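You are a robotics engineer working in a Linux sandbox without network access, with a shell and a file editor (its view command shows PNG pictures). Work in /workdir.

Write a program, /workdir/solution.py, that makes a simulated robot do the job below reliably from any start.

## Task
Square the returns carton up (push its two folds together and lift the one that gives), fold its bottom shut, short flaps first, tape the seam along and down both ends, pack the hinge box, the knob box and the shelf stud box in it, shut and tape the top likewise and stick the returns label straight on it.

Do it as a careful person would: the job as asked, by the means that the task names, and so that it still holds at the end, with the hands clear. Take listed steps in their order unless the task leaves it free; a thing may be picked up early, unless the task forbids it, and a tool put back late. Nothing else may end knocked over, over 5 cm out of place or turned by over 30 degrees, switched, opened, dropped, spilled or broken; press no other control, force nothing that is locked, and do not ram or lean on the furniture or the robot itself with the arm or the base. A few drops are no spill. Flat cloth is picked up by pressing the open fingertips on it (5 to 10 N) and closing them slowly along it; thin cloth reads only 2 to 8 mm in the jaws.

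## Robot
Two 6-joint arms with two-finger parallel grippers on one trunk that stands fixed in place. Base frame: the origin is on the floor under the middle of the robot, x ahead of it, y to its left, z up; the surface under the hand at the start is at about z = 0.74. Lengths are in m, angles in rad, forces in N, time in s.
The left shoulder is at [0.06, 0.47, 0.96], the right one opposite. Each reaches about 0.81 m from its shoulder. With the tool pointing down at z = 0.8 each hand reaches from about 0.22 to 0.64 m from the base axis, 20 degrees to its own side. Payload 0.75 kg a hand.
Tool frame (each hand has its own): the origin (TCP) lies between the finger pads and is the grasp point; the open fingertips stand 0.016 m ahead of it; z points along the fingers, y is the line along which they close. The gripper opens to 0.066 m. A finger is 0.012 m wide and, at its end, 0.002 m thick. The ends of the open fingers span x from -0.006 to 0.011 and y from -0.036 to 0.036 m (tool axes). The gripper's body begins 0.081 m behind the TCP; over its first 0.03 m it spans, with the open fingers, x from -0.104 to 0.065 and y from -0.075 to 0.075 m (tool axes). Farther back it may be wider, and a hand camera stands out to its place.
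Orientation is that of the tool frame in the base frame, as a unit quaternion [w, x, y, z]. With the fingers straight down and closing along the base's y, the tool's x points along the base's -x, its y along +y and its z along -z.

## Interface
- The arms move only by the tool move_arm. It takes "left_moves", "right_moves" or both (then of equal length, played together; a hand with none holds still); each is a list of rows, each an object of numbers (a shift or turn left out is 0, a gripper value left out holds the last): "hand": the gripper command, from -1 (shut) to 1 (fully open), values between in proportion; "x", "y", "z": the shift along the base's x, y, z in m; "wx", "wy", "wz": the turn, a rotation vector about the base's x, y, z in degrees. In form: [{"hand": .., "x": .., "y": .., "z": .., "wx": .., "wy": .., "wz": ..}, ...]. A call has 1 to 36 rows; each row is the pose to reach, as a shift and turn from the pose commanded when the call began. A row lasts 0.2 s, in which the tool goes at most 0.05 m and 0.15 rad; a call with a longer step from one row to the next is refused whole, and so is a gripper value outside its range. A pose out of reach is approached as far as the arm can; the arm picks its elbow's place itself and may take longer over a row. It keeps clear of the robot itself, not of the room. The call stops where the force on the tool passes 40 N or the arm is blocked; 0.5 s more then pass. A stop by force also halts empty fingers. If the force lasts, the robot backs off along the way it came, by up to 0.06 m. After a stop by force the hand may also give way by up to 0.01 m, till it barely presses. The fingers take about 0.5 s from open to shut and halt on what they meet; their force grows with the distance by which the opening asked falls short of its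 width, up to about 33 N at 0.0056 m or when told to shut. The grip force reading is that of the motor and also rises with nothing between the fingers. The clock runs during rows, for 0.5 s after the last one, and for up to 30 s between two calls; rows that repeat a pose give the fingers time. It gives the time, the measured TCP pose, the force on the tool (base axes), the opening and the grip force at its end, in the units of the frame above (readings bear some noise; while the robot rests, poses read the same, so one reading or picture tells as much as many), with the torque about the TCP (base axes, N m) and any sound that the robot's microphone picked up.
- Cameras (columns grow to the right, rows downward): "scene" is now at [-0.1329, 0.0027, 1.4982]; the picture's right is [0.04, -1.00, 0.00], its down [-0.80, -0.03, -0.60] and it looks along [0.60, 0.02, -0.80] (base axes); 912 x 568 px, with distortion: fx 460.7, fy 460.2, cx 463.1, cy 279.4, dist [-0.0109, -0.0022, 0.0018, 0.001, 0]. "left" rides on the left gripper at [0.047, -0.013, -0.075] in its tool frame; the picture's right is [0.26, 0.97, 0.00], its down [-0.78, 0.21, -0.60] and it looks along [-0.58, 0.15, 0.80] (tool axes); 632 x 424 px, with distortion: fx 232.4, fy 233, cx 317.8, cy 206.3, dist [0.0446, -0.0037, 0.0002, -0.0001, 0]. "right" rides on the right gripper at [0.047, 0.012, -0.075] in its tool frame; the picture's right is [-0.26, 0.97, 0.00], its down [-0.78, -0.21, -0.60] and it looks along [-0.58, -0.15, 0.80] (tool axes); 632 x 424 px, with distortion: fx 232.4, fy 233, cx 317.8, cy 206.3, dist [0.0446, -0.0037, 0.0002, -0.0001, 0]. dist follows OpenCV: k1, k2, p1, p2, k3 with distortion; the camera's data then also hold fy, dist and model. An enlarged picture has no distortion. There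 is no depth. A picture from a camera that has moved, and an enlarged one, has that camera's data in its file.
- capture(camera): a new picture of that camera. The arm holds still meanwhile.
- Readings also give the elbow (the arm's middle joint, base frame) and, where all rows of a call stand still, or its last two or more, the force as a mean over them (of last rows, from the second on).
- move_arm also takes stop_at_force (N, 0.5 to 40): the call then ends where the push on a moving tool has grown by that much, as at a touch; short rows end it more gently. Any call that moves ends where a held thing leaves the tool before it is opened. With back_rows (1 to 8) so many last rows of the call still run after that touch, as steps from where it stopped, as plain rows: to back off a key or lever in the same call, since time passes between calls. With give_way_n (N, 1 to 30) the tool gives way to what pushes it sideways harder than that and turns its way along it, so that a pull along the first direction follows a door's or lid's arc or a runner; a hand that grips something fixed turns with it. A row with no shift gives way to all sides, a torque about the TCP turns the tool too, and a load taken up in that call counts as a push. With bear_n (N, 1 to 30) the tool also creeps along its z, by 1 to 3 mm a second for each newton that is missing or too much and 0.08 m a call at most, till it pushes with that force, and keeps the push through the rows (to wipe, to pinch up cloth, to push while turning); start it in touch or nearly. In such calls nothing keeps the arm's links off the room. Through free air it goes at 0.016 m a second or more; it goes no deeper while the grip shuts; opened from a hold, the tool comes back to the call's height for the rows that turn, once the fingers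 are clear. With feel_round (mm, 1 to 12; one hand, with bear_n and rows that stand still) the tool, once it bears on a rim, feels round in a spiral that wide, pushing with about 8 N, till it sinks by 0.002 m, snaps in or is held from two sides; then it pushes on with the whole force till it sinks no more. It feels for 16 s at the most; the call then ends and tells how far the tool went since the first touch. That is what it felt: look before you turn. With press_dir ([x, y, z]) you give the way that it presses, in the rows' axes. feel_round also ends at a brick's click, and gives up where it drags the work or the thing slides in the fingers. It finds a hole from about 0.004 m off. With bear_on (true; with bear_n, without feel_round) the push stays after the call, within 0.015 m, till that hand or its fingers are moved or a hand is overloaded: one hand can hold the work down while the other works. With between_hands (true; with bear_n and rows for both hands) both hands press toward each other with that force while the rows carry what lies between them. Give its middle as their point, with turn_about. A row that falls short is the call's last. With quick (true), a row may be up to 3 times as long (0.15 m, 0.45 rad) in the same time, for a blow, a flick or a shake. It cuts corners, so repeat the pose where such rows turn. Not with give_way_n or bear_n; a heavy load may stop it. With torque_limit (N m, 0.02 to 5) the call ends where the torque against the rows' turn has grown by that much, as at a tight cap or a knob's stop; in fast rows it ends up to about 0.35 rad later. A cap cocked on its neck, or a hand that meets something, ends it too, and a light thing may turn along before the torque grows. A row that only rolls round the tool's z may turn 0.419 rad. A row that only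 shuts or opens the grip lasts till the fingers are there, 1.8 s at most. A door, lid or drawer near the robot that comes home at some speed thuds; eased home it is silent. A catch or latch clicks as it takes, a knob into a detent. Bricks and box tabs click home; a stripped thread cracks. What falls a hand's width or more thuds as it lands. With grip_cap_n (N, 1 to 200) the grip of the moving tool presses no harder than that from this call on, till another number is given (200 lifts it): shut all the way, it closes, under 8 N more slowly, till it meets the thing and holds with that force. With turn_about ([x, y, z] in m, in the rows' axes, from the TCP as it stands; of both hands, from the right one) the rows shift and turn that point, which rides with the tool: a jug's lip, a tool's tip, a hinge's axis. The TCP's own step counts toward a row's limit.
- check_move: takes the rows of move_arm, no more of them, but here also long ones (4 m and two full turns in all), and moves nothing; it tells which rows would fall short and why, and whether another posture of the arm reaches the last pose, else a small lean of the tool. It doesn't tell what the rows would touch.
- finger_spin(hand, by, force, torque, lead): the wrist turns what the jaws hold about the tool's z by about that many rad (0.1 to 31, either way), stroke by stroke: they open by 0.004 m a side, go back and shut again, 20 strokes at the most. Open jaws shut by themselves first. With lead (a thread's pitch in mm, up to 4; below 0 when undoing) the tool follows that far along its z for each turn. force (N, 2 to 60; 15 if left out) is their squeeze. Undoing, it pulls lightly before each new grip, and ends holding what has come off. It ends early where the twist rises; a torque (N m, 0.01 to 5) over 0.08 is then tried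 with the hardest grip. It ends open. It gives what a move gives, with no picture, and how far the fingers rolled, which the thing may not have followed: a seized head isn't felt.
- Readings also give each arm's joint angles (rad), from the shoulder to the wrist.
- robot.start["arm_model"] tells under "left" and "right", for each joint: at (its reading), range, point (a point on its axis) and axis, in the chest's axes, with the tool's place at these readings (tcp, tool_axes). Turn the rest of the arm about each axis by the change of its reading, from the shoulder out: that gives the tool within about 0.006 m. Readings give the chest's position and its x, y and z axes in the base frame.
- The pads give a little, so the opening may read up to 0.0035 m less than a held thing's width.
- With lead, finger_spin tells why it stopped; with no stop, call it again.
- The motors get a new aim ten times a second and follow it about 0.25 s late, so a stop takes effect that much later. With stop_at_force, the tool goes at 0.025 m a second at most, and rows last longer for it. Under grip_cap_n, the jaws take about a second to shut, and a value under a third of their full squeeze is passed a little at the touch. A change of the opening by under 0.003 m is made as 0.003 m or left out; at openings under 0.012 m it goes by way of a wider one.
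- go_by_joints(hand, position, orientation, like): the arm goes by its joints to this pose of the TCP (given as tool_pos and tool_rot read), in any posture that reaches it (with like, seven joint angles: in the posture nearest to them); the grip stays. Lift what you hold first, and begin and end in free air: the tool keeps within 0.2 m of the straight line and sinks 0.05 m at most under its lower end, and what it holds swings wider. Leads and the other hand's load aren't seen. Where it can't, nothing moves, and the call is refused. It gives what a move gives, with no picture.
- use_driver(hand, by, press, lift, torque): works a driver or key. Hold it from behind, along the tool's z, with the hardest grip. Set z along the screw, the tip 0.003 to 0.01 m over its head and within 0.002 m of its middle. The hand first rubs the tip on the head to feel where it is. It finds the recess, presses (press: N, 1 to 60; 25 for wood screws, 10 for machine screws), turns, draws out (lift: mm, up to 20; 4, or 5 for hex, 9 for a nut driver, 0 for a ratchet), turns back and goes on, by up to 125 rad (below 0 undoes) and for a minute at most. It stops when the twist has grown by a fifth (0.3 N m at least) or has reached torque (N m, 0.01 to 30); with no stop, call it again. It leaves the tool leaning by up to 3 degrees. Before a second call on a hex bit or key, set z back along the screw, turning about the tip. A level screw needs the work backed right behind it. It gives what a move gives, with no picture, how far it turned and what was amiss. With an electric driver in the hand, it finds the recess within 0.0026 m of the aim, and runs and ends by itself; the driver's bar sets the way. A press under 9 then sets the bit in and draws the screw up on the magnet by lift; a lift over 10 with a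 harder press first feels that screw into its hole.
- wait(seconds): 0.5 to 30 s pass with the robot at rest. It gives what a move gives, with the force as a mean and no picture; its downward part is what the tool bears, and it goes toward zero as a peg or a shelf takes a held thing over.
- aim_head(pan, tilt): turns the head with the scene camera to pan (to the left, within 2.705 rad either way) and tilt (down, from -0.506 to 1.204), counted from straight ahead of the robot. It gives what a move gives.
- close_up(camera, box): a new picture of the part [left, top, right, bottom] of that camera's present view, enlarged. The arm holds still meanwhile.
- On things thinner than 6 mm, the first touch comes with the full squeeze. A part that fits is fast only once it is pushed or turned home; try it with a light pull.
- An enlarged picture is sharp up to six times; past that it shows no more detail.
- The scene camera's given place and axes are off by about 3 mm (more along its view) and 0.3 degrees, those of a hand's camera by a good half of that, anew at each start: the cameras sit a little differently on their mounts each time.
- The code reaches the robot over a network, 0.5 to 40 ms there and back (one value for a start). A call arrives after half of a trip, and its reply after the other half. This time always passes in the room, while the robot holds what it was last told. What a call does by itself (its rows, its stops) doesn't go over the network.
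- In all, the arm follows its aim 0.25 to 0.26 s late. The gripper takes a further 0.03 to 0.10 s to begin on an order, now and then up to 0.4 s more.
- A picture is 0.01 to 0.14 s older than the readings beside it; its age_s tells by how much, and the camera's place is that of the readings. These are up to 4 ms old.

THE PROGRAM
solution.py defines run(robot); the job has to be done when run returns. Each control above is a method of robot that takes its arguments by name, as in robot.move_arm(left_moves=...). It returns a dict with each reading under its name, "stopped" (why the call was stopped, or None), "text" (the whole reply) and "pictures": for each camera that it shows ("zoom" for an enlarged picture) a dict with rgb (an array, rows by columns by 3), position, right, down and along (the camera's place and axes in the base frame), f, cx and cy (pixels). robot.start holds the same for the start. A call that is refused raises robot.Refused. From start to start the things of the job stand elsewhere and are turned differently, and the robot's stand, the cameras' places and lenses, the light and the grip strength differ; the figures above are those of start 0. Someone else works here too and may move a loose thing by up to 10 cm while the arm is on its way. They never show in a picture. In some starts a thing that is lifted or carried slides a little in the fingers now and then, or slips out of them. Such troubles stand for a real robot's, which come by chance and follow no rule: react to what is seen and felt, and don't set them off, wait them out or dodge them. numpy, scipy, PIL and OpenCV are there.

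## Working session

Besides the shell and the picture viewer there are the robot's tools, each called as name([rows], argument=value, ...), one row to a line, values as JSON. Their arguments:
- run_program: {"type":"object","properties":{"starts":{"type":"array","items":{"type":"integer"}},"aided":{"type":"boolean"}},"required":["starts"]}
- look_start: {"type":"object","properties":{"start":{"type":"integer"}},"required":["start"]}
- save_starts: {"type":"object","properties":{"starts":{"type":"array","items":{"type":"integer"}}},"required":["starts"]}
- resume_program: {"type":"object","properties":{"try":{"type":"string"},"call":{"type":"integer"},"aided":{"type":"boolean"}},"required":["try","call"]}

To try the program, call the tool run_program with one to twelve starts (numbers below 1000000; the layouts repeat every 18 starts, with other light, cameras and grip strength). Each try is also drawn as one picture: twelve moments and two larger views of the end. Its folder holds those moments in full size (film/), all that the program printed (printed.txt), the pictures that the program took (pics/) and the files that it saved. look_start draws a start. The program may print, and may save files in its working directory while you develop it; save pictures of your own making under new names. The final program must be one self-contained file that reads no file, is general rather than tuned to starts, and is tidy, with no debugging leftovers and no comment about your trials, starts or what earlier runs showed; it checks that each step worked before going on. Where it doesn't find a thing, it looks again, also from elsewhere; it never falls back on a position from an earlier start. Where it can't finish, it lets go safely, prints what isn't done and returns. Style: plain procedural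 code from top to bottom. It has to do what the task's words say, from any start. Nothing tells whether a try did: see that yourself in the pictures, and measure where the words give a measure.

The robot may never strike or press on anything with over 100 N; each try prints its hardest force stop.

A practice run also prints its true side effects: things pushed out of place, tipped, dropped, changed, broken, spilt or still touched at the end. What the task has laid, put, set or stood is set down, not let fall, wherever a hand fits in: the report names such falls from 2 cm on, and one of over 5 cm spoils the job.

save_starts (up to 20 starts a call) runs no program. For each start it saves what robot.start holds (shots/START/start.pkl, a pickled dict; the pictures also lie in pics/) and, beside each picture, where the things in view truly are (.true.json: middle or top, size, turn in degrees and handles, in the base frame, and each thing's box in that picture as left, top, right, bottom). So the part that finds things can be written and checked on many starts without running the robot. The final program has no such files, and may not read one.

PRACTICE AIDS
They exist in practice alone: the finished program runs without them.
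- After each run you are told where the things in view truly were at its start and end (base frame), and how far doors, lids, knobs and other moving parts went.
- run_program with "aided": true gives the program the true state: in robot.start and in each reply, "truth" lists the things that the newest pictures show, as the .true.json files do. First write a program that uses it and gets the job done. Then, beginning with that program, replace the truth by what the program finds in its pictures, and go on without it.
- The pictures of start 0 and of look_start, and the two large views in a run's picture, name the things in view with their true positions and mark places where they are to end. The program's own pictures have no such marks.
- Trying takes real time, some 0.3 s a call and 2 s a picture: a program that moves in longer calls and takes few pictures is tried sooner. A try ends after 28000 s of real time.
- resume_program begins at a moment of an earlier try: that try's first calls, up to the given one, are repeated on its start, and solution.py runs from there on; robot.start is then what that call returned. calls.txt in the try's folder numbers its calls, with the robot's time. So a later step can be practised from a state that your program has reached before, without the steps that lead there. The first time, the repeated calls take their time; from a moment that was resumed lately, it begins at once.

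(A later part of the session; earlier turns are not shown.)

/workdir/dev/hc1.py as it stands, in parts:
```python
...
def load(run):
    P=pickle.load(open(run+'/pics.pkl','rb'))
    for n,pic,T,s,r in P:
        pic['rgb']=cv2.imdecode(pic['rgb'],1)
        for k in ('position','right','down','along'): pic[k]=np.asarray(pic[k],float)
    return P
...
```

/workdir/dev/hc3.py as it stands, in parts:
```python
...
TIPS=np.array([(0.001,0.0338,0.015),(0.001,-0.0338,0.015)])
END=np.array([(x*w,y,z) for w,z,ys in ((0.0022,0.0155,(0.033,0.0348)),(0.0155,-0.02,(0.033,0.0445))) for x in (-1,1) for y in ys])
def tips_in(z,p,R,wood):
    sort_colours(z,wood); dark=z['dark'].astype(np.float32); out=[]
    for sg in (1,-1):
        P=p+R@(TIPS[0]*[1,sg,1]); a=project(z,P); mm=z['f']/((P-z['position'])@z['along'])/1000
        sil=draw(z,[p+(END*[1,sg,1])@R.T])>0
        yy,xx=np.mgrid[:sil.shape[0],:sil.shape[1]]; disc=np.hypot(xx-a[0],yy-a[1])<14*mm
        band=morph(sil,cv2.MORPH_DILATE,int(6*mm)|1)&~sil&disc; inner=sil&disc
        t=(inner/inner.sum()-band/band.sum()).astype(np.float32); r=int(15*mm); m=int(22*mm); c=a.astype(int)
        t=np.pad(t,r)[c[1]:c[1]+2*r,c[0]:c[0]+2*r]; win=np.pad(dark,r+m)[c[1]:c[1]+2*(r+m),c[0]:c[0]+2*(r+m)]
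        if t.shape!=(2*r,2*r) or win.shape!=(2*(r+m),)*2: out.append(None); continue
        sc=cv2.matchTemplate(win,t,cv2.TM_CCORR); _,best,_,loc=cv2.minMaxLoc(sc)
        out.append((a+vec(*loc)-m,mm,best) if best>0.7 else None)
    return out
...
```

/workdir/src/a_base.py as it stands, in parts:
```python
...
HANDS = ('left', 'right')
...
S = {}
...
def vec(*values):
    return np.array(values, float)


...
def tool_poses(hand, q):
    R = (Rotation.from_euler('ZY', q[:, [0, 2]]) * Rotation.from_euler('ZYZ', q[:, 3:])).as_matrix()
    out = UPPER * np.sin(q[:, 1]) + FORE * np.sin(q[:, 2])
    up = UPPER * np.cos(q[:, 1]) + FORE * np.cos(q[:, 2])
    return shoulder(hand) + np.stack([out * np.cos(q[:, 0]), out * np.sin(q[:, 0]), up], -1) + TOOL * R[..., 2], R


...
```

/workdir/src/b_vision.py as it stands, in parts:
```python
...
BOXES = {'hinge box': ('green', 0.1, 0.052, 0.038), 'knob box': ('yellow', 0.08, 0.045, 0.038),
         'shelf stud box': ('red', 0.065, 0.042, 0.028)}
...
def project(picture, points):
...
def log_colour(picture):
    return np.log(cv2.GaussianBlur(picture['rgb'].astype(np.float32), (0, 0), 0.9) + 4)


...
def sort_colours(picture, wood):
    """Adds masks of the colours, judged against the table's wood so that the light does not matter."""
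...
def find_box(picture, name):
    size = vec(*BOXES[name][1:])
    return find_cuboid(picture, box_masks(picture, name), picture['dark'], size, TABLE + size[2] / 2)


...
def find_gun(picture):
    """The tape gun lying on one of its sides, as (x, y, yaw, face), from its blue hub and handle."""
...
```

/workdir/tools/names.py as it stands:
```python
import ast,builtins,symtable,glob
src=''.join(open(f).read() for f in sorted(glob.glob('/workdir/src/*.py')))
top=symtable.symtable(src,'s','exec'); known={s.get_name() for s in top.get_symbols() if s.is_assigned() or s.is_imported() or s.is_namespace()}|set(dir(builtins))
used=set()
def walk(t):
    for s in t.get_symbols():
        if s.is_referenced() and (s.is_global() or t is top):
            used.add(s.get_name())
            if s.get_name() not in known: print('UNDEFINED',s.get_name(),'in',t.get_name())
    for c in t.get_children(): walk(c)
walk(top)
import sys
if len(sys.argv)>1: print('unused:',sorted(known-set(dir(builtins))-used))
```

View /workdir/m.png

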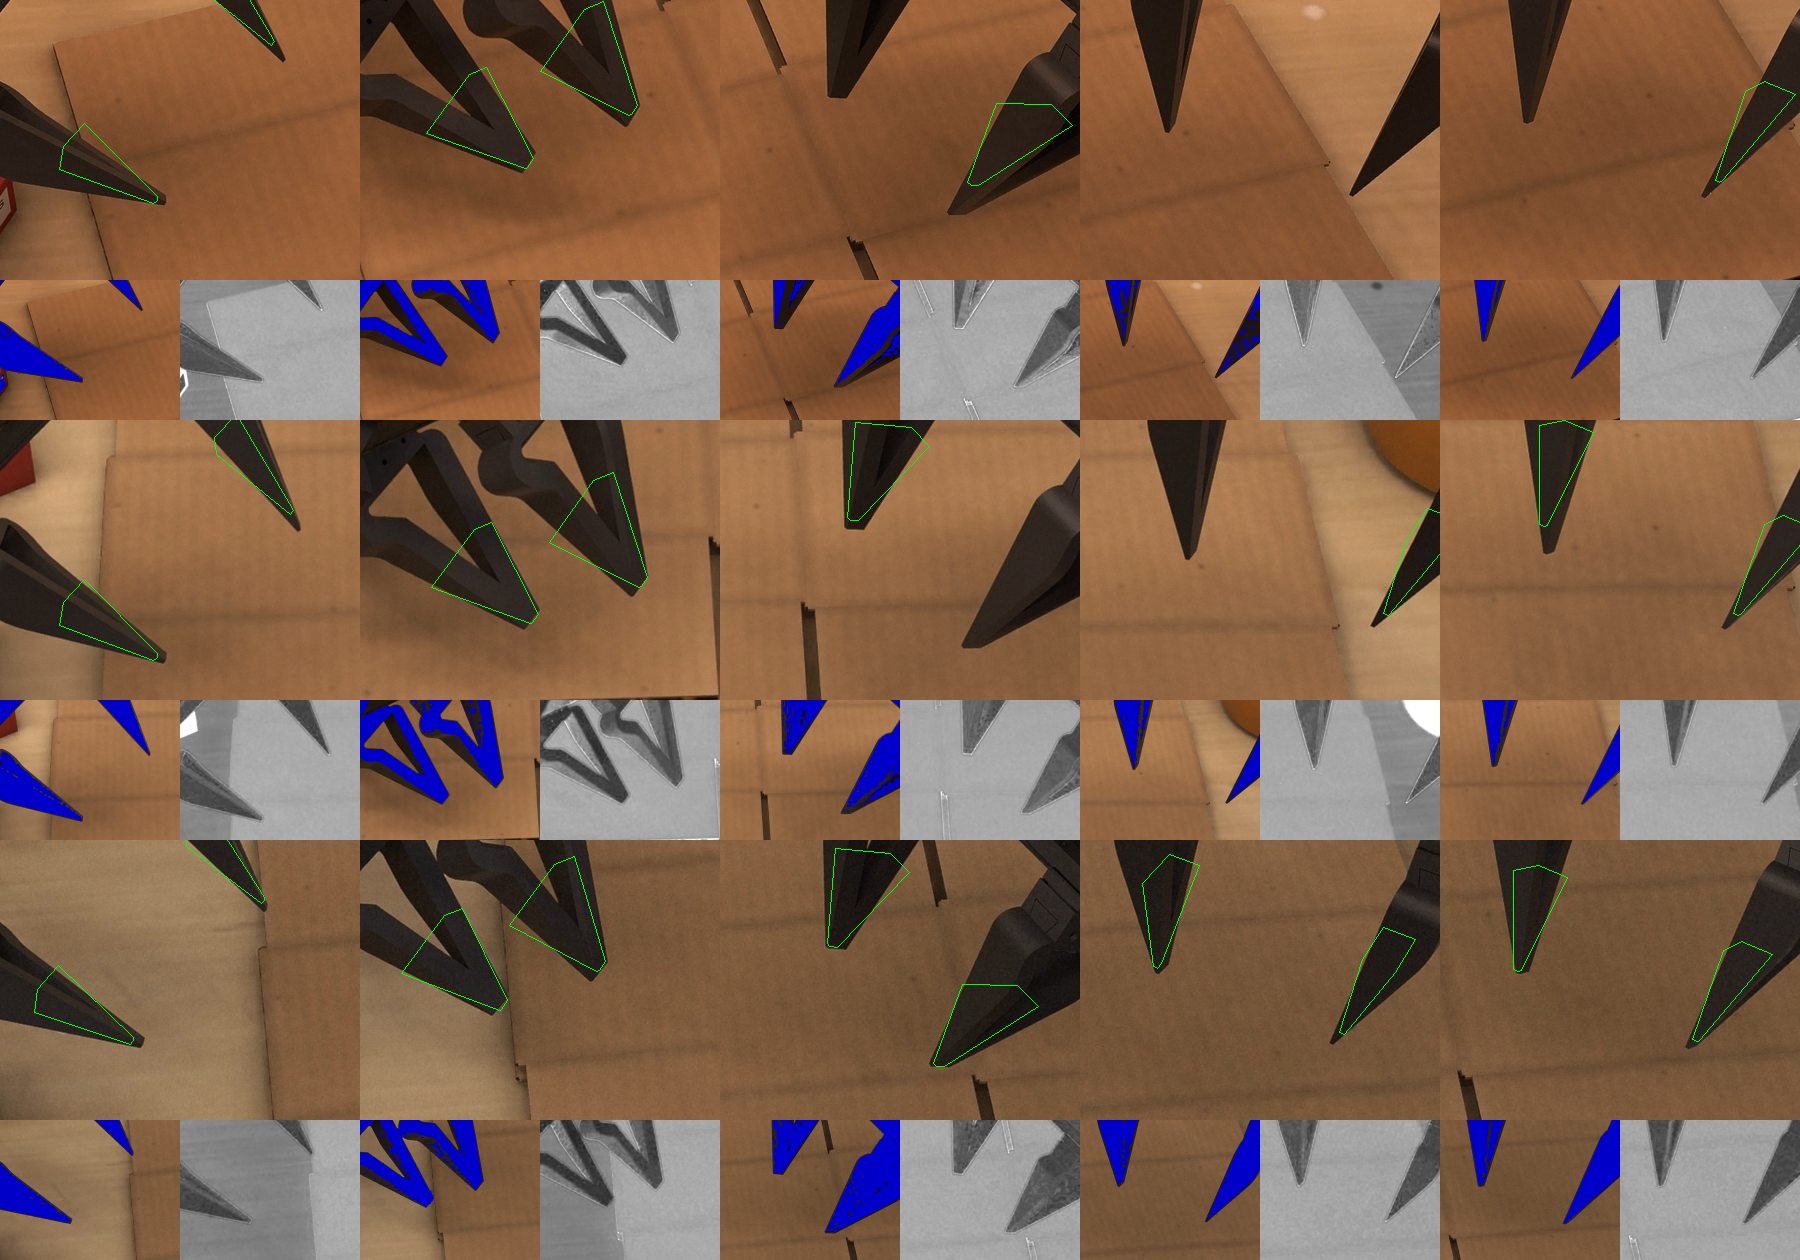

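```bash
cd /workdir && python3 - <<'P'
s=open('dev/hc3.py').read()
s=s.replace("((0.0022,0.0155,(0.033,0.0348)),(0.0155,-0.02,(0.033,0.0445)))","((0.003,0.016,(0.033,0.0348)),(0.0145,-0.02,(0.033,0.0465)))")
s=s.replace("sort_colours(z,wood); dark=z['dark'].astype(np.float32); out=[]","dark=np.clip((wood[0]-log_colour(z)[...,0]-0.5)/0.55,0,1).astype(np.float32); out=[]")
s=s.replace("<14*mm","<11*mm").replace("int(6*mm)|1","int(5*mm)|1").replace("best>0.7","best>0.62")
open('dev/hc3.py','w').write(s)
P
python3 dev/hc3.py
```

```text
1 left 0:-3,-10 0:-1,-12 1:-1,-13 1:2,-12 2:1,-17 2:5,-13 3:-8,-4 3:-6,-6 4:4,-4 4:5,-5 5:4,-8 5:3,-11 6:3,-4 7:2,0 8:-3,-14 8:-0,-12 9:-7,5 10:5,-7 11:-1,-15 11:1,-13 12:3,-10 12:4,-10 13:4,-11 13:5,-10 14:5,-15 14:7,-15 15:4,-8 16:-6,-9 16:-3,-11 17:7,-3 17:6,-6 18:0,-9 18:2,-10 19:-1,-10 19:0,-11 20:10,-1 21:4,-7 21:5,-6 22:1,-3 22:3,-6 23:11,-2 24:8,1 24:7,-2 25:3,-7 25:4,-7
   scores [0.737 0.831 0.89 ] 45
1 right 0:8,-9 0:4,-10 1:7,-8 1:4,-7 2:6,-5 3:8,-9 3:5,-5 4:6,-9 4:4,-6 5:8,-8 5:4,-8 6:8,-3 7:6,-10 7:3,-8 8:12,-3 8:7,-1 9:7,-10 9:3,-10 10:12,-3 11:9,-4 11:4,-3 12:2,-11 12:1,-14 13:9,-12 13:6,-8 14:-4,-10 14:2,-9 15:9,-5 15:5,-2 16:2,-6 16:-1,-7 17:11,-7 17:7,-4 18:10,-4 18:6,-5 19:9,-7 19:6,-4 20:3,4 20:0,3 21:7,-7 21:3,-4 22:-0,2 22:5,-2 23:1,-2 23:5,-3 24:7,-3 24:3,-2 25:-4,-3
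   scores [0.679 0.82  0.879] 48
2 left 0:12,4 1:10,3 1:5,3 2:7,1 2:6,1 3:16,-3 3:13,0 4:4,-0 4:3,0 5:5,7 6:2,2 7:13,-8 8:11,1 8:6,1 9:-7,15 10:10,1 11:9,2 11:9,-0 12:7,4 13:6,3 13:3,0 14:10,2 14:10,0 15:7,1 16:14,3 16:10,4 17:8,1 17:12,3 18:9,3 18:6,4 19:11,3 19:8,5 20:7,-4 21:4,-2 21:1,-4 23:4,-4 23:8,-2 25:6,0
   scores [0.704 0.829 0.891] 38
2 right 0:10,-3 0:8,-4 1:12,-3 1:10,-3 2:10,-1 2:8,-0 3:13,-5 3:11,-3 4:14,-5 4:10,-3 5:11,-2 5:8,-1 6:11,0 6:11,-2 7:12,-5 7:10,-4 8:14,-0 9:10,-3 9:8,-3 10:14,0 11:14,-2 11:12,-2 12:7,-5 12:7,-7 13:13,-5 13:11,-3 14:5,-6 14:8,-6 15:14,-3 15:12,-1 16:7,-2 16:6,-3 17:13,-4 17:12,-3 18:12,0 18:11,-2 19:14,-4 19:12,-2 20:12,1 20:11,1 21:11,-4 22:10,-2 23:10,-1 23:11,-2 24:13,-1 24:11,0 25:11,0 25:10,-3
   scores [0.699 0.815 0.873] 48
4 left 0:0,-5 0:-5,-6 1:2,-16 1:-1,-15 2:-4,-12 2:-4,-13 3:6,-18 3:2,-17 4:-7,-4 4:-11,-7 5:-4,-7 5:-9,-6 6:-11,-4 7:-7,-14 8:-1,-6 8:-5,-7 9:-3,-14 10:-6,-12 11:-4,-7 11:-3,-10 12:-6,-6 12:-11,-9 13:-5,-7 13:-10,-10 14:-4,-12 14:-1,-15 15:-7,-8 16:3,-12 16:-2,-11 17:-11,-7 17:-8,-8 18:0,-2 18:-5,-4 19:-4,-2 19:-9,-2 21:3,-2 21:-2,-5 22:-1,1 23:-2,-6 24:-3,-2 24:-2,2 25:-1,-2
   scores [0.756 0.849 0.906] 42
4 right 0:1,-2 0:4,0 1:0,-3 1:3,-1 2:2,-2 2:2,1 3:0,-5 3:3,-4 4:-1,-5 4:0,-5 5:3,-2 5:4,0 6:-0,-2 7:-1,-5 7:1,-4 8:2,-2 9:2,-3 9:4,-1 10:3,-3 11:-1,-1 11:3,0 12:-2,-4 12:-2,-0 13:4,-6 13:7,-5 14:-4,-3 14:-5,-5 15:-0,-3 15:4,-3 16:-2,-3 16:0,-1 17:2,-4 17:5,-3 18:0,-3 19:1,-4 19:5,-3 20:-5,-3 20:-5,1 21:-2,-4 21:0,-3 22:-6,-2 23:-2,-4 23:-5,-4 24:-2,-3 24:1,-1 25:-7,-2
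   scores [0.782 0.825 0.864] 46
```

```bash
cd /workdir && cat > dev/hc4.py <<'P'
exec(open('/workdir/dev/hc3.py').read().split(chr(10)+'if __name__')[0])
A=pickle.load(open('dev/tips.pkl','rb'))
def resid(D,hand,model,v,spread=0):
    out=[]
    for d in D:
        t=d['t']*[1,1+spread/0.0338,1]
        if model=='none': P=d['p']+d['R']@t
        if model=='shift': P=d['p']+d['R']@t+v[:3]*0.01
        if model in('joints','j+s'):
            dq=np.radians(v[:6]); dq=np.r_[dq[0],dq[1],dq[1]+dq[2],dq[3:]]
            p0,R0=tool_poses(hand,d['q'][None]); p,R=tool_poses(hand,(d['q']+dq)[None]); P=d['p']+p[0]-p0[0]+R[0]@t
            if model=='j+s': P=P+v[6:9]*0.01
        out.append((d['px']-project(d['cam'],P))/d['mm'])
    return np.array(out)
if __name__=='__main__':
  for k,DD in A.items():
    for hand in HANDS:
        D=DD[hand]; print(k,hand,len(D),'raw rms %.1f'%np.sqrt((resid(D,hand,'none',0)**2).sum(1).mean()))
        for model,n in (('shift',3),('joints',6),('j+s',9)):
            f=lambda v:np.r_[resid(D,hand,model,v,v[-1]*0.001).ravel(),v*0.7]
            v=least_squares(f,np.zeros(n+1),loss='soft_l1',f_scale=1.5).x; e=np.linalg.norm(resid(D,hand,model,v,v[-1]*0.001),axis=1)
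            print('    %-7s med %.1f p90 %.1f'%(model,np.median(e),np.percentile(e,90)),np.round(v,1))
P
python3 dev/hc4.py
```

```text
1 left 45 raw rms 10.5
    shift   med 4.6 p90 8.8 [ 1.3 -0.3 -0.3  0.5]
    joints  med 1.5 p90 4.0 [ 0.7  0.2 -0.2 -2.5 -1.4  1.3 -0.1]
    j+s     med 1.6 p90 3.5 [ 0.7  0.6 -0.2 -2.6 -1.5  1.3 -0.1 -0.1  0.6 -0.1]
1 right 48 raw rms 9.2
    shift   med 3.9 p90 6.5 [ 1.4 -0.9 -0.8  0.7]
    joints  med 2.5 p90 6.6 [-1.3  0.1 -0.6  1.   2.  -5.5 -0.2]
    j+s     med 1.5 p90 3.1 [-0.7  0.1  0.3  1.   2.  -4.2  1.2 -0.2  0.   0.4]
2 left 38 raw rms 9.4
    shift   med 2.9 p90 5.7 [-0.9 -0.8  0.8 -0.8]
    joints  med 1.9 p90 4.6 [-1.   0.1 -1.2  0.9  0.9  0.7 -0.3]
    j+s     med 1.6 p90 3.9 [-0.6  0.1 -0.7  1.1  0.9  1.  -0.1 -0.5  0.3 -0.4]
2 right 48 raw rms 11.4
    shift   med 2.6 p90 4.2 [ 0.1 -1.1  0.2  0.3]
    joints  med 2.6 p90 5.0 [-1.1 -0.4  0.2 -0.6  1.9 -1.8  0.3]
    j+s     med 1.3 p90 2.8 [-0.3  0.3 -0.   0.2  1.5 -1.5  0.1 -0.7  0.7  0.3]
4 left 42 raw rms 10.8
    shift   med 4.9 p90 8.6 [ 1.4  0.3 -0.6 -0.6]
    joints  med 3.7 p90 5.9 [ 1.4  1.1 -1.7 -1.4  2.2  3.6 -1. ]
    j+s     med 2.2 p90 3.8 [ 0.6  0.2 -0.2 -0.9  2.8  2.3  1.8 -0.1 -0.5  0. ]
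4 right 46 raw rms 4.5
    shift   med 2.2 p90 3.8 [ 1.1 -0.3 -0.9 -0.3]
    joints  med 2.2 p90 6.6 [-0.3  0.5 -0.7 -0.4  0.4  2.5 -0.5]
    j+s     med 1.2 p90 2.5 [ 0.2 -0.   0.  -0.7  0.7  3.4  1.3 -0.2 -0.8  0.1]
```

```bash
cd /workdir && cat > dev/hc5.py <<'P'
exec(open('/workdir/dev/hc4.py').read().split(chr(10)+'if __name__')[0])
def cam_fix(c,v):
    M=np.column_stack([c['right'],c['down'],c['along']]); M2=M@Rotation.from_rotvec(np.radians(v[3:])).as_matrix()
    return dict(c,position=c['position']+M@v[:3]*0.001,right=M2[:,0],down=M2[:,1],along=M2[:,2])
def true_tip(hand,d,dq):
    dq=np.radians(dq); dq=np.r_[dq[0],dq[1],dq[1]+dq[2],dq[3:]]
    p,R=tool_poses(hand,np.array([d['q'],d['q']+dq])); return d['p']+p[1]-p[0]+R[1]@d['t']
def res(DD,v):
    return np.array([(d['px']-project(cam_fix(d['cam'],v[:6]),true_tip(hand,d,v[6+6*i:12+6*i])))/d['mm'] for i,hand in enumerate(HANDS) for d in DD[hand]])
def solve(DD,sp=0.4):
    SIG=np.r_[3,3,7,0.3,0.3,0.3,[sp,sp,sp,2,2,3]*2]
    def f(v):
        r=res(DD,v)/1.5; n=np.linalg.norm(r,axis=1,keepdims=True); return np.r_[(r/np.sqrt(1+n/2)).ravel(),v/SIG]
    return least_squares(f,np.zeros(18),x_scale=SIG,diff_step=1e-3,max_nfev=12).x if 0 else least_squares(f,np.zeros(18),x_scale=SIG,max_nfev=12).x
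if __name__=='__main__':
  for k,DD in A.items():
    P=load('runs/100_start%d'%k); S.update(P[-1][3])
    for sp in (0.2,0.7):
        v=solve(DD,sp); e=np.linalg.norm(res(DD,v),axis=1); print(k,sp,'med %.1f p90 %.1f'%(np.median(e),np.percentile(e,90)),np.round(v,1))
        s=''
        for n,pic,T,st,r in P:
            if n<16 and pic['f']>1000:
                p=sort_colours(cam_fix(pic,v[:6]),S['scene wood'])
                for name in BOXES:
                    f=find_box(p,name)
                    if f and name in T and np.linalg.norm(project(p,f[0])-vec(p['cx'],p['cy']))<60: s+=' %s %s'%(name[:4],np.round((f[0]-T[name]['centre'])[:2]*1000))
                g=n<9 and find_gun(p)
                if g and 'blue tape gun' in T: s+=' gun %s'%np.round((vec(*g[:2])-T['blue tape gun']['centre'][:2])*1000)
        print('    ',s)
P
python3 dev/hc5.py
```

```text
1 0.2 med 1.5 p90 3.8 [-4.5  5.2 -3.6 -0.1  0.3  0.2  0.3  0.1  0.3 -2.3 -1.3  1.2 -0.9 -0.   0.1  0.8  2.  -4.2]
      gun [-6. -0.]
1 0.7 med 1.4 p90 3.8 [-3.5  4.5 -2.7 -0.1  0.4  0.4  0.1  0.2  0.  -2.5 -1.4  1.3 -1.3  0.2  0.2  0.9  2.  -4.4]
      gun [-8. -2.]
2 0.2 med 1.4 p90 3.6 [-6.1  2.6  2.1 -0.1 -0.1 -0.1 -0.4  0.1 -0.1  1.2  1.1  0.7 -0.2 -0.  -0.1  0.2  1.4 -1.6]
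      gun [-1.  0.]
2 0.7 med 1.3 p90 3.8 [-4.3  2.6  4.  -0.1 -0.1  0.1 -0.7  0.3 -0.5  1.2  1.   0.7 -0.5  0.1  0.1  0.1  1.5 -1.7]
      gun [-4. -1.]
4 0.2 med 1.5 p90 3.6 [  2.3   4.3 -13.9  -0.3  -0.1  -0.    0.6  -0.1  -0.2  -0.9   2.6   2.1   0.2   0.2   0.2  -0.7   0.7   3.3]
      gun [-1.  2.]
4 0.7 med 1.5 p90 3.5 [  1.3   3.9 -13.8  -0.3  -0.1  -0.1   0.8   0.2  -0.3  -1.    2.7   2.5   0.3   0.2   0.2  -0.6   0.6   3.3]
      gun [-1.  3.]<string>:627: DeprecationWarning: Bitwise inversion '~' on bool is deprecated and will be removed in Python 3.16. This returns the bitwise inversion of the underlying int object and is usually not what you expect from negating a bool. Use the 'not' operator for boolean negation or ~int(x) if you really want the bitwise inversion of the underlying int.
```

```bash
cd /workdir && wc src/*.py && cat b.sh && cat src/a_base.py
```

```text
  430  2432 17835 src/a_base.py
  350  2398 17751 src/b_vision.py
  227  1658 10327 src/c_poses.py
  113   692  5132 src/d_places.py
  113   530  4283 src/e_find.py
  120   797  6226 src/f_boxes.py
  259  1633 12052 src/g_bottom.py
   38   140  1323 src/h_tape.py
  122   667  5034 src/i_tape.py
   26   164  1372 src/j_pack.py
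   48   318  2372 src/k_label.py
   84   256  2632 src/z_run.py
 1930 11685 86339 total
#!/bin/bash
# b.sh [-r rundir call] 'plan code'  : dev build (src + harness);  b.sh final : the real program
cd /workdir
if [ "$1" = "final" ]; then cat src/*.py > solution.py; python3 -m py_compile solution.py && echo built final; exit; fi
python3 - "$@" <<'P'
import sys,pickle,base64,zlib,glob
a=sys.argv[1:]; B=0; ST=''
if a and a[0]=='-r':
    B=int(a[2]); ST=base64.b64encode(zlib.compress(pickle.load(open(glob.glob('runs/%s*'%a[1])[0]+'/states.pkl','rb'))[B])).decode(); a=a[3:]
trace='survey shift_box drag_flat push_folds stand_up make_square lay_short_flaps sink_short_flaps arrange fold_short fold_long take_gun put_gun_back tape_seam turn_over spread_flaps pack_box take_label stick_label'
src=''.join(open(f).read() for f in sorted(glob.glob('src/*.py')))
open('solution.py','w').write(src+'\n_BASE = %d; _STATE = %r; _PLAN = %r; _TRACE = %r\n'%(B,ST,a[0] if a else '',trace)+open('dev/harness.py').read())
P
python3 -c "exec(open('solution.py').read())" && python3 tools/names.py && echo built
"""Squares up, packs, tapes and labels a returns carton with two arms.

Lengths are in metres and angles in degrees, joint angles in radians. A pose is
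(TCP position, tool axes as columns, gripper command or None). For the carton,
u runs along its seam and n points to the left of u. A step that cannot go on
raises RuntimeError; run() then lets go and prints what is left undone.
"""
import cv2
import numpy as np
from scipy.optimize import minimize
from scipy.spatial.transform import Rotation

X, Y, Z = np.eye(3)
FLAT = np.array([1.0, 1.0, 0.0])
HANDS = ('left', 'right')
SIDE = {'left': 1, 'right': -1}
TABLE = 0.74

# The arm: upper arm, forearm, wrist to TCP, and the bend in the upper arm.
UPPER, FORE, TOOL, BEND = 0.3059, 0.3, 0.2, 0.1974
REACH = 0.601
TIP = np.array([0.0, 0.0, 0.016])
TIP_EDGE = np.array([0.011, 0.0, 0.016])
GRIPPER = np.array(
    [(x, s * y, z) for s in (1, -1) for x, y, z in (
        (0.03, 0.075, -0.081), (-0.03, 0.075, -0.081), (0.03, 0.075, -0.105), (-0.03, 0.075, -0.105),
        (0.065, 0.025, -0.075), (-0.104, 0.022, -0.081), (-0.12, 0.022, -0.14), (-0.065, 0.022, -0.1),
        (0.04, 0.04, -0.16), (0.04, 0.04, -0.23), (-0.04, 0.04, -0.23))])
FINGERS = np.array(
    [(x, s * y, z) for s in (1, -1) for x, y, z in (
        (0.002, 0.003, 0.016), (0.002, 0.01, -0.02), (0.025, 0.018, -0.055), (-0.025, 0.018, -0.055))])

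# The robot, its last readings, the commanded poses and all that has been seen.
S = {}


# ---------------------------------------------------------------- geometry

def vec(*values):
    return np.array(values, float)


def unit(v):
    return np.asarray(v, float) / np.linalg.norm(v)


def sin(degrees):
    return np.sin(np.radians(degrees))


def cos(degrees):
    return np.cos(np.radians(degrees))


def heading(degrees):
    return vec(cos(degrees), sin(degrees), 0)


def bearing(v):
    return np.degrees(np.arctan2(v[1], v[0]))


def wrap(degrees, period=360):
    return (degrees + period / 2) % period - period / 2


def turn(axis, degrees):
    return Rotation.from_rotvec(unit(axis) * np.radians(degrees)).as_matrix()


def turn_between(a, b):
    """Rotation vector (radians) that takes axes a to axes b."""
    return Rotation.from_matrix(b @ a.T).as_rotvec()


def part_turn(a, b, share):
    return Rotation.from_rotvec(turn_between(a, b) * share).as_matrix() @ a


def at_height(p, z):
    return vec(p[0], p[1], z)


def axes(z, x):
    """Tool axes with the fingers along z and the tool's x as near to x as can be."""
    z = unit(z)
    x = unit(x - z * (x @ z))
    return np.column_stack([x, np.cross(z, x), z])


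def leaning(way, lean):
    """Fingers down, tipped by lean toward the level direction way, closing across it."""
    return axes(way * sin(lean) - Z * cos(lean), -way * cos(lean) - Z * sin(lean))


def tip_at(point, R, grip=None, spot=TIP):
    """The pose that puts a spot of the tool on a point."""
    return point - R @ spot, R, grip


def shifted(pose, by):
    return pose[0] + by, pose[1], pose[2]


def gripping(pose, grip):
    return pose[0], pose[1], grip


def jaws(width):
    """Gripper command for an opening."""
    return float(np.clip(width / 0.033 - 1, -1, 1))


# ------------------------------------------------- kinematics and clearance

def shoulder(hand):
    return vec(0.06, 0.47 * SIDE[hand], 0.96)


def joints(hand, P, R):
    """Azimuth, the slopes of upper arm and forearm and the three wrist angles; and the wrist's distance."""
    wrist = P - TOOL * R[..., 2] - shoulder(hand)
    reach = np.linalg.norm(wrist, axis=-1)
    d = np.clip(reach, 0.05, UPPER + FORE - 1e-4)
    azimuth = np.arctan2(wrist[..., 1], wrist[..., 0])
    slope = np.arctan2(np.hypot(wrist[..., 0], wrist[..., 1]), wrist[..., 2])
    upper = slope - np.arccos((UPPER ** 2 + d * d - FORE ** 2) / (2 * UPPER * d))
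    fore = slope + np.arccos((FORE ** 2 + d * d - UPPER ** 2) / (2 * FORE * d))
    base = Rotation.from_euler('ZY', np.stack([azimuth, fore], -1).reshape(-1, 2)).as_matrix()
    M = np.swapaxes(base.reshape(azimuth.shape + (3, 3)), -1, -2) @ R
    return np.stack([azimuth, upper, fore, np.arctan2(M[..., 1, 2], M[..., 0, 2]),
                     np.arccos(np.clip(M[..., 2, 2], -1, 1)), np.arctan2(M[..., 2, 1], -M[..., 2, 0])], -1), reach


def tool_poses(hand, q):
    R = (Rotation.from_euler('ZY', q[:, [0, 2]]) * Rotation.from_euler('ZYZ', q[:, 3:])).as_matrix()
    out = UPPER * np.sin(q[:, 1]) + FORE * np.sin(q[:, 2])
    up = UPPER * np.cos(q[:, 1]) + FORE * np.cos(q[:, 2])
    return shoulder(hand) + np.stack([out * np.cos(q[:, 0]), out * np.sin(q[:, 0]), up], -1) + TOOL * R[..., 2], R


def block(centre, yaw, length, width, top):
    """An obstacle that stands on the table."""
    return vec(centre[0], centre[1], yaw, length / 2, width / 2, top)


def distance(points, blocks):
    """Distance of each point from the nearest block, below zero inside."""
    nearest = np.full(points.shape[:-1], 1.0)
    for x, y, yaw, a, b, top in blocks:
        dx, dy = points[..., 0] - x, points[..., 1] - y
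        gaps = np.stack([np.abs(dx * cos(yaw) + dy * sin(yaw)) - a,
                         np.abs(dy * cos(yaw) - dx * sin(yaw)) - b, points[..., 2] - top])
        nearest = np.minimum(nearest, np.sqrt((np.maximum(gaps, 0) ** 2).sum(0)) + np.minimum(gaps.max(0), 0))
    return nearest


def clearance(points, blocks, shifts):
    """Least distance of the points from the blocks, up to 0.04, for each level shift of them all."""
    least = np.full(len(shifts), 0.04)
    for one in blocks:
        low = points[points[:, 2] < one[5] + 0.04]
        if len(low) and len(shifts):
            least = np.minimum(least, distance(low + shifts[:, None], [one]).min(1))
    return least


def obstacles(*but):
    return [b for name, blocks in S['blocks'].items() if name not in but for b in blocks]


def hand_points(poses, load=()):
    """Points on the gripper, and on what it holds, for each pose."""
    clouds = []
    for p, R, grip in poses:
        fingers = FINGERS + np.sign(FINGERS) * Y * 0.0165 * (1 + (1 if grip is None else grip))
        clouds.append(p + np.vstack([GRIPPER, fingers, np.reshape(load, (-1, 3))]) @ R.T)
    return np.array(clouds)


def ease(hand, poses, blocks=(), shifts=np.zeros((1, 3)), load=()):
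    """Least margin of the poses to the arm's limits and to the blocks, for each shift of them all."""
    P = np.array([pose[0] for pose in poses]) + shifts[:, None]
    q, reach = joints(hand, P, np.array([pose[1] for pose in poses]))
    margin = np.min([REACH - reach, reach - 0.2, 0.15 * (3.0 - np.abs(q[..., 3])),
                     0.15 * (3.0 - np.abs(q[..., 5])), 0.15 * (2.17 - q[..., 4]), 0.15 * (q[..., 4] - 0.15),
                     0.15 * (1.21 + BEND - q[..., 1])], axis=(0, 2))
    hopeful = margin > -0.02
    points = hand_points(poses, load).reshape(-1, 3)
    margin[hopeful] = np.minimum(margin[hopeful], clearance(points, blocks, shifts[hopeful]))
    return margin


def easiest(hand, ways, blocks):
    """The margin of the way, a list of poses, that suits the arm best, and its number; earlier ones go first."""
    margins = [min(ease(hand, way, blocks)[0], 0.02) for way in ways]
    return max(margins), int(np.argmax(margins))


# ------------------------------------------------------------------ motion

def require(condition, trouble):
    if not condition:
        raise RuntimeError(trouble)


def call(control, **arguments):
    robot = S['robot']
    try:
        reply = getattr(robot, control)(**arguments)
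    except robot.Refused as refusal:
        raise RuntimeError('the robot refused %s: %s' % (control, refusal))
    if 'left_tool_pos' in reply:
        S['reading'] = reply
    return reply


def measured(hand):
    w, x, y, z = S['reading'][hand + '_tool_rot']
    return vec(*S['reading'][hand + '_tool_pos']), Rotation.from_quat([x, y, z, w]).as_matrix(), None


def opening(hand):
    return S['reading'][hand + '_opening']


def aim(hand, by=(0, 0, 0), grip=None):
    """The pose that the hand was last sent to, without its trim, shifted by some."""
    (p, R), (dp, dR) = S['command'][hand], S['trim'][hand]
    return p - dp + by, dR.T @ R, grip


def lag(hand):
    """How far the working point, the TCP or the tape gun's roller, is held back from its command."""
    spot = roller_in_hand() if S['busy'][hand] == 'tape gun' else np.zeros(3)
    (p, R), (at, has, _) = S['command'][hand], measured(hand)
    return p - at + (R - has) @ spot


def within_reach(hand, p, R):
    wrist = p - TOOL * R[:, 2] - shoulder(hand)
    return p - wrist * max(1 - (REACH - 0.004) / np.linalg.norm(wrist), 0)


def take_stock(hands, fell_short):
    """After a stop the command is the measured pose; after a row that fell short it has to be set so."""
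    for hand in hands:
        S['command'][hand], S['trim'][hand] = measured(hand)[:2], (np.zeros(3), np.eye(3))
        if fell_short:
            try:
                call('go_by_joints', hand=hand, position=list(S['reading'][hand + '_tool_pos']),
                     orientation=list(S['reading'][hand + '_tool_rot']), like=list(S['reading'][hand + '_joint angles']))
            except RuntimeError as refusal:
                print(refusal)


def move(left=None, right=None, speed=0.2, spin=40, **options):
    """Takes the hands through their poses in straight lines, in step. False if the robot stopped short."""
    ways = {hand: way if isinstance(way, list) else [way] for hand, way in zip(HANDS, (left, right)) if way}
    rows = {hand: [] for hand in ways}
    last = {hand: S['command'][hand] for hand in ways}
    for i in range(max(map(len, ways.values()))):
        goals = {}
        for hand, way in ways.items():
            p, R, grip = way[min(i, len(way) - 1)]
            R = S['trim'][hand][1] @ R
            goals[hand] = within_reach(hand, p + S['trim'][hand][0], R), R, grip
        steps = max(1, int(np.ceil(5 * max(
            max(np.linalg.norm(p - last[hand][0]) / speed,
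                np.degrees(np.linalg.norm(turn_between(last[hand][1], R))) / spin)
            for hand, (p, R, _) in goals.items()) - 1e-6)))
        for hand, (p, R, grip) in goals.items():
            p0, R0 = last[hand]
            rows[hand] += [(p0 + (p - p0) * k / steps, part_turn(R0, R, k / steps), grip) for k in range(1, steps + 1)]
            last[hand] = p, R
    for first in range(0, max(map(len, rows.values())), 36):
        arguments = {}
        for hand in ways:
            p0, R0 = S['command'][hand]
            arguments[hand + '_moves'] = [
                dict(zip(('x', 'y', 'z', 'wx', 'wy', 'wz'), np.r_[p - p0, np.degrees(turn_between(R0, R))].tolist()),
                     **({} if grip is None else {'hand': float(grip)}))
                for p, R, grip in rows[hand][first:first + 36]]
        reply = call('move_arm', **arguments, **options)
        S['stopped'] = reply['stopped']
        if reply['stopped'] or 'short by' in reply['text']:
            take_stock(HANDS if reply['stopped'] else ways, not reply['stopped'])
            return False
        for hand in ways:
            S['command'][hand] = rows[hand][first:first + 36][-1][:2]
    return True


def move_both(pairs, **options):
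    return move([pair[0] for pair in pairs], [pair[1] for pair in pairs], **options)


def nudge(hands, by, **options):
    return move(**{hand: aim(hand, by) for hand in hands}, **options)


def grip(hands, command, force=200):
    return move(**{hand: [aim(hand, grip=command)] * 5 for hand in hands}, grip_cap_n=force)


def retrim(hand, dp, dR=np.eye(3)):
    """Adds to the offset that the hand's later poses get, and gives the pose to send it to anew."""
    goal = aim(hand)
    S['trim'][hand] = S['trim'][hand][0] + dp, dR @ S['trim'][hand][1]
    return goal


def settle(hands):
    """Trims the command until the soft arm reads where it was sent."""
    for _ in range(2):
        goals = {}
        for hand in hands:
            (p, R, _), (at, has, _) = aim(hand), measured(hand)
            if np.linalg.norm(p - at) > 0.003 or np.linalg.norm(turn_between(has, R)) > 0.03:
                goals[hand] = retrim(hand, np.clip(p - at, -0.035, 0.035), R @ has.T)
        if not goals:
            return
        move(**goals)


def bear_through(pairs, most):
    """Takes both hands through their poses under a load, making up for their give. False if that passes most."""
    for pair in pairs:
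        if not move_both([pair], speed=0.06) or max(np.linalg.norm(lag(hand)) for hand in HANDS) > most:
            return False
        for hand in HANDS:
            retrim(hand, 0.7 * (aim(hand)[0] - measured(hand)[0]))
    return True


def posture(hand, pose, bent_back=False):
    """Joint angles for a pose, with the wrist bent the usual way or back."""
    q = joints(hand, *pose[:2])[0]
    return np.r_[q[:3], q[3] - np.pi * np.sign(q[3]), -q[4], q[5] - np.pi * np.sign(q[5])] if bent_back else q


def swing(hand, a, b):
    """Poses, a row apart, from one posture to another with all joints turning evenly."""
    P, R = tool_poses(hand, np.linspace(a, b, 101))
    turns = Rotation.from_matrix(R[1:] @ np.swapaxes(R[:-1], 1, 2)).magnitude()
    rows = np.cumsum(np.r_[0, np.maximum(np.linalg.norm(np.diff(P, axis=0), axis=1) / 0.045, turns / 0.14)])
    shares = np.interp(np.linspace(0, rows[-1], int(rows[-1]) + 2)[1:], rows, np.linspace(0, 1, 101))
    return [(p, R, None) for p, R in zip(*tool_poses(hand, a + np.outer(shares, b - a)))]


def raised(hand, pose, by):
    """The pose lifted, and drawn in toward the shoulder as far as the reach demands."""
    wrist = pose[0] + Z * by - TOOL * pose[1][:, 2] - shoulder(hand)
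    excess = np.hypot(*wrist[:2]) - np.sqrt(max((REACH - 0.005) ** 2 - wrist[2] ** 2, 0.04))
    return shifted(pose, Z * by - unit(wrist * FLAT) * max(excess, 0)) if by else pose


def route(hand, goal):
    """A way to the goal over all obstacles: back and up as far as needed, across and down."""
    start, load, bent_back = aim(hand), S['load'][hand], S['reading'][hand + '_joint angles'][5] < 0
    blocks = obstacles() + [block(X, 0, 4, 4, TABLE)]
    room = lambda clouds: distance(clouds, blocks).min(1)
    thirds = lambda rows: np.concatenate([rows[:-1] + np.diff(rows, axis=0) * k / 3 for k in (1, 2, 3)])
    lifts = ((0, 0), (0.05, 0), (0.04, 0.04), (0.1, 0), (0.1, 0.04), (0.17, 0), (0.16, 0.04), (0.25, 0))
    best = None
    for ends in sorted(((a, b) for a in lifts for b in lifts), key=np.sum):
        over = [raised(hand, shifted(pose, -back * pose[1][:, 2]), up) for pose, (up, back) in zip((start, goal), ends)]
        stations = [posture(hand, start, bent_back), posture(hand, over[0], bent_back),
                    posture(hand, over[1]), posture(hand, goal)]
        way = [start] + [pose for a, b in zip(stations, stations[1:]) if (a != b).any() for pose in swing(hand, a, b)] + [goal]
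        places = thirds(np.array([pose[0] for pose in way]))
        wanted = [room(hand_points([pose], load)) - 0.004 + 0.25 * np.linalg.norm((places - pose[0]) * FLAT, axis=1)
                  for pose in (start, goal)]
        lack = np.maximum(np.minimum(np.minimum(*wanted), 0.035) - room(thirds(hand_points(way, load))), 0)
        fault = np.linalg.norm(lack) - 3 * min(ease(hand, over)[0] + 0.02, 0)
        if best is None or fault < best[0] - 0.002:
            best = fault, way
        if fault < 0.002:
            break
    return [gripping(pose, goal[2]) for pose in best[1][1:]]


def travel(left=None, right=None, exact=True):
    """Brings the hands to poses in free air; where an arm falls short of a row, it goes on from there."""
    goals = {hand: goal for hand, goal in zip(HANDS, (left, right)) if goal}
    for _ in range(3):
        for hand in goals:
            S['trim'][hand] = Z * (GUN_SAG if S['busy'][hand] == 'tape gun' else 0), np.eye(3)
        if move(**{hand: route(hand, goal) for hand, goal in goals.items()}, speed=0.24, spin=42):
            return settle(goals if exact else [])
        require(not S['stopped'], 'an arm was stopped on its way')
    require(all(np.linalg.norm(measured(hand)[0] - goal[0]) < 0.025 for hand, goal in goals.items()), 'an arm falls short')


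def rest_pose(hand):
    out = heading(35 * SIDE[hand])
    return at_height(shoulder(hand) + out * 0.27, 1.03), leaning(out, 0), 1


def stand_clear(hands=HANDS):
    travel(**{hand: rest_pose(hand) for hand in hands}, exact=False)


def press(hands, way, depth, most=0.08):
    """Advances the hands from free air until each has stalled and is held back by depth. False if one meets nothing.

    An arm at rest may stick for the first 0.02 of its command, so that much is not taken for a touch.
    """
    held, step = {hand: -0.02 for hand in hands}, max(depth / 2, 0.004)
    for _ in range(int(most / step) + 1):
        steps = {hand: np.clip(depth - held[hand], 0.003, step) for hand in hands if held[hand] < depth - 0.001}
        if not steps:
            return True
        before = {hand: lag(hand) @ way for hand in steps}
        if not move(**{hand: aim(hand, way * steps[hand]) for hand in steps}, speed=0.05):
            break
        for hand in steps:
            grown = lag(hand) @ way - before[hand]
            held[hand] = held[hand] + grown if grown > steps[hand] * 0.45 or held[hand] > 0.006 else 0
    return False


def start_up(robot):
    S.update(robot=robot, reading=robot.start, load={hand: () for hand in HANDS},
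             busy={hand: None for hand in HANDS})
    S['gun in hand'], S['flaps'] = GUN_AS_TAKEN, (0, 0)
    S['command'] = {hand: measured(hand)[:2] for hand in HANDS}
    S['trim'] = {hand: (np.zeros(3), np.eye(3)) for hand in HANDS}
    S['blocks'] = {'robot': [block((-0.1, 0), 0, 0.57, 1.4, 0.83)]
                   + [block(shoulder(hand), 0, 0.14, 0.14, 1.0) for hand in HANDS]}
```

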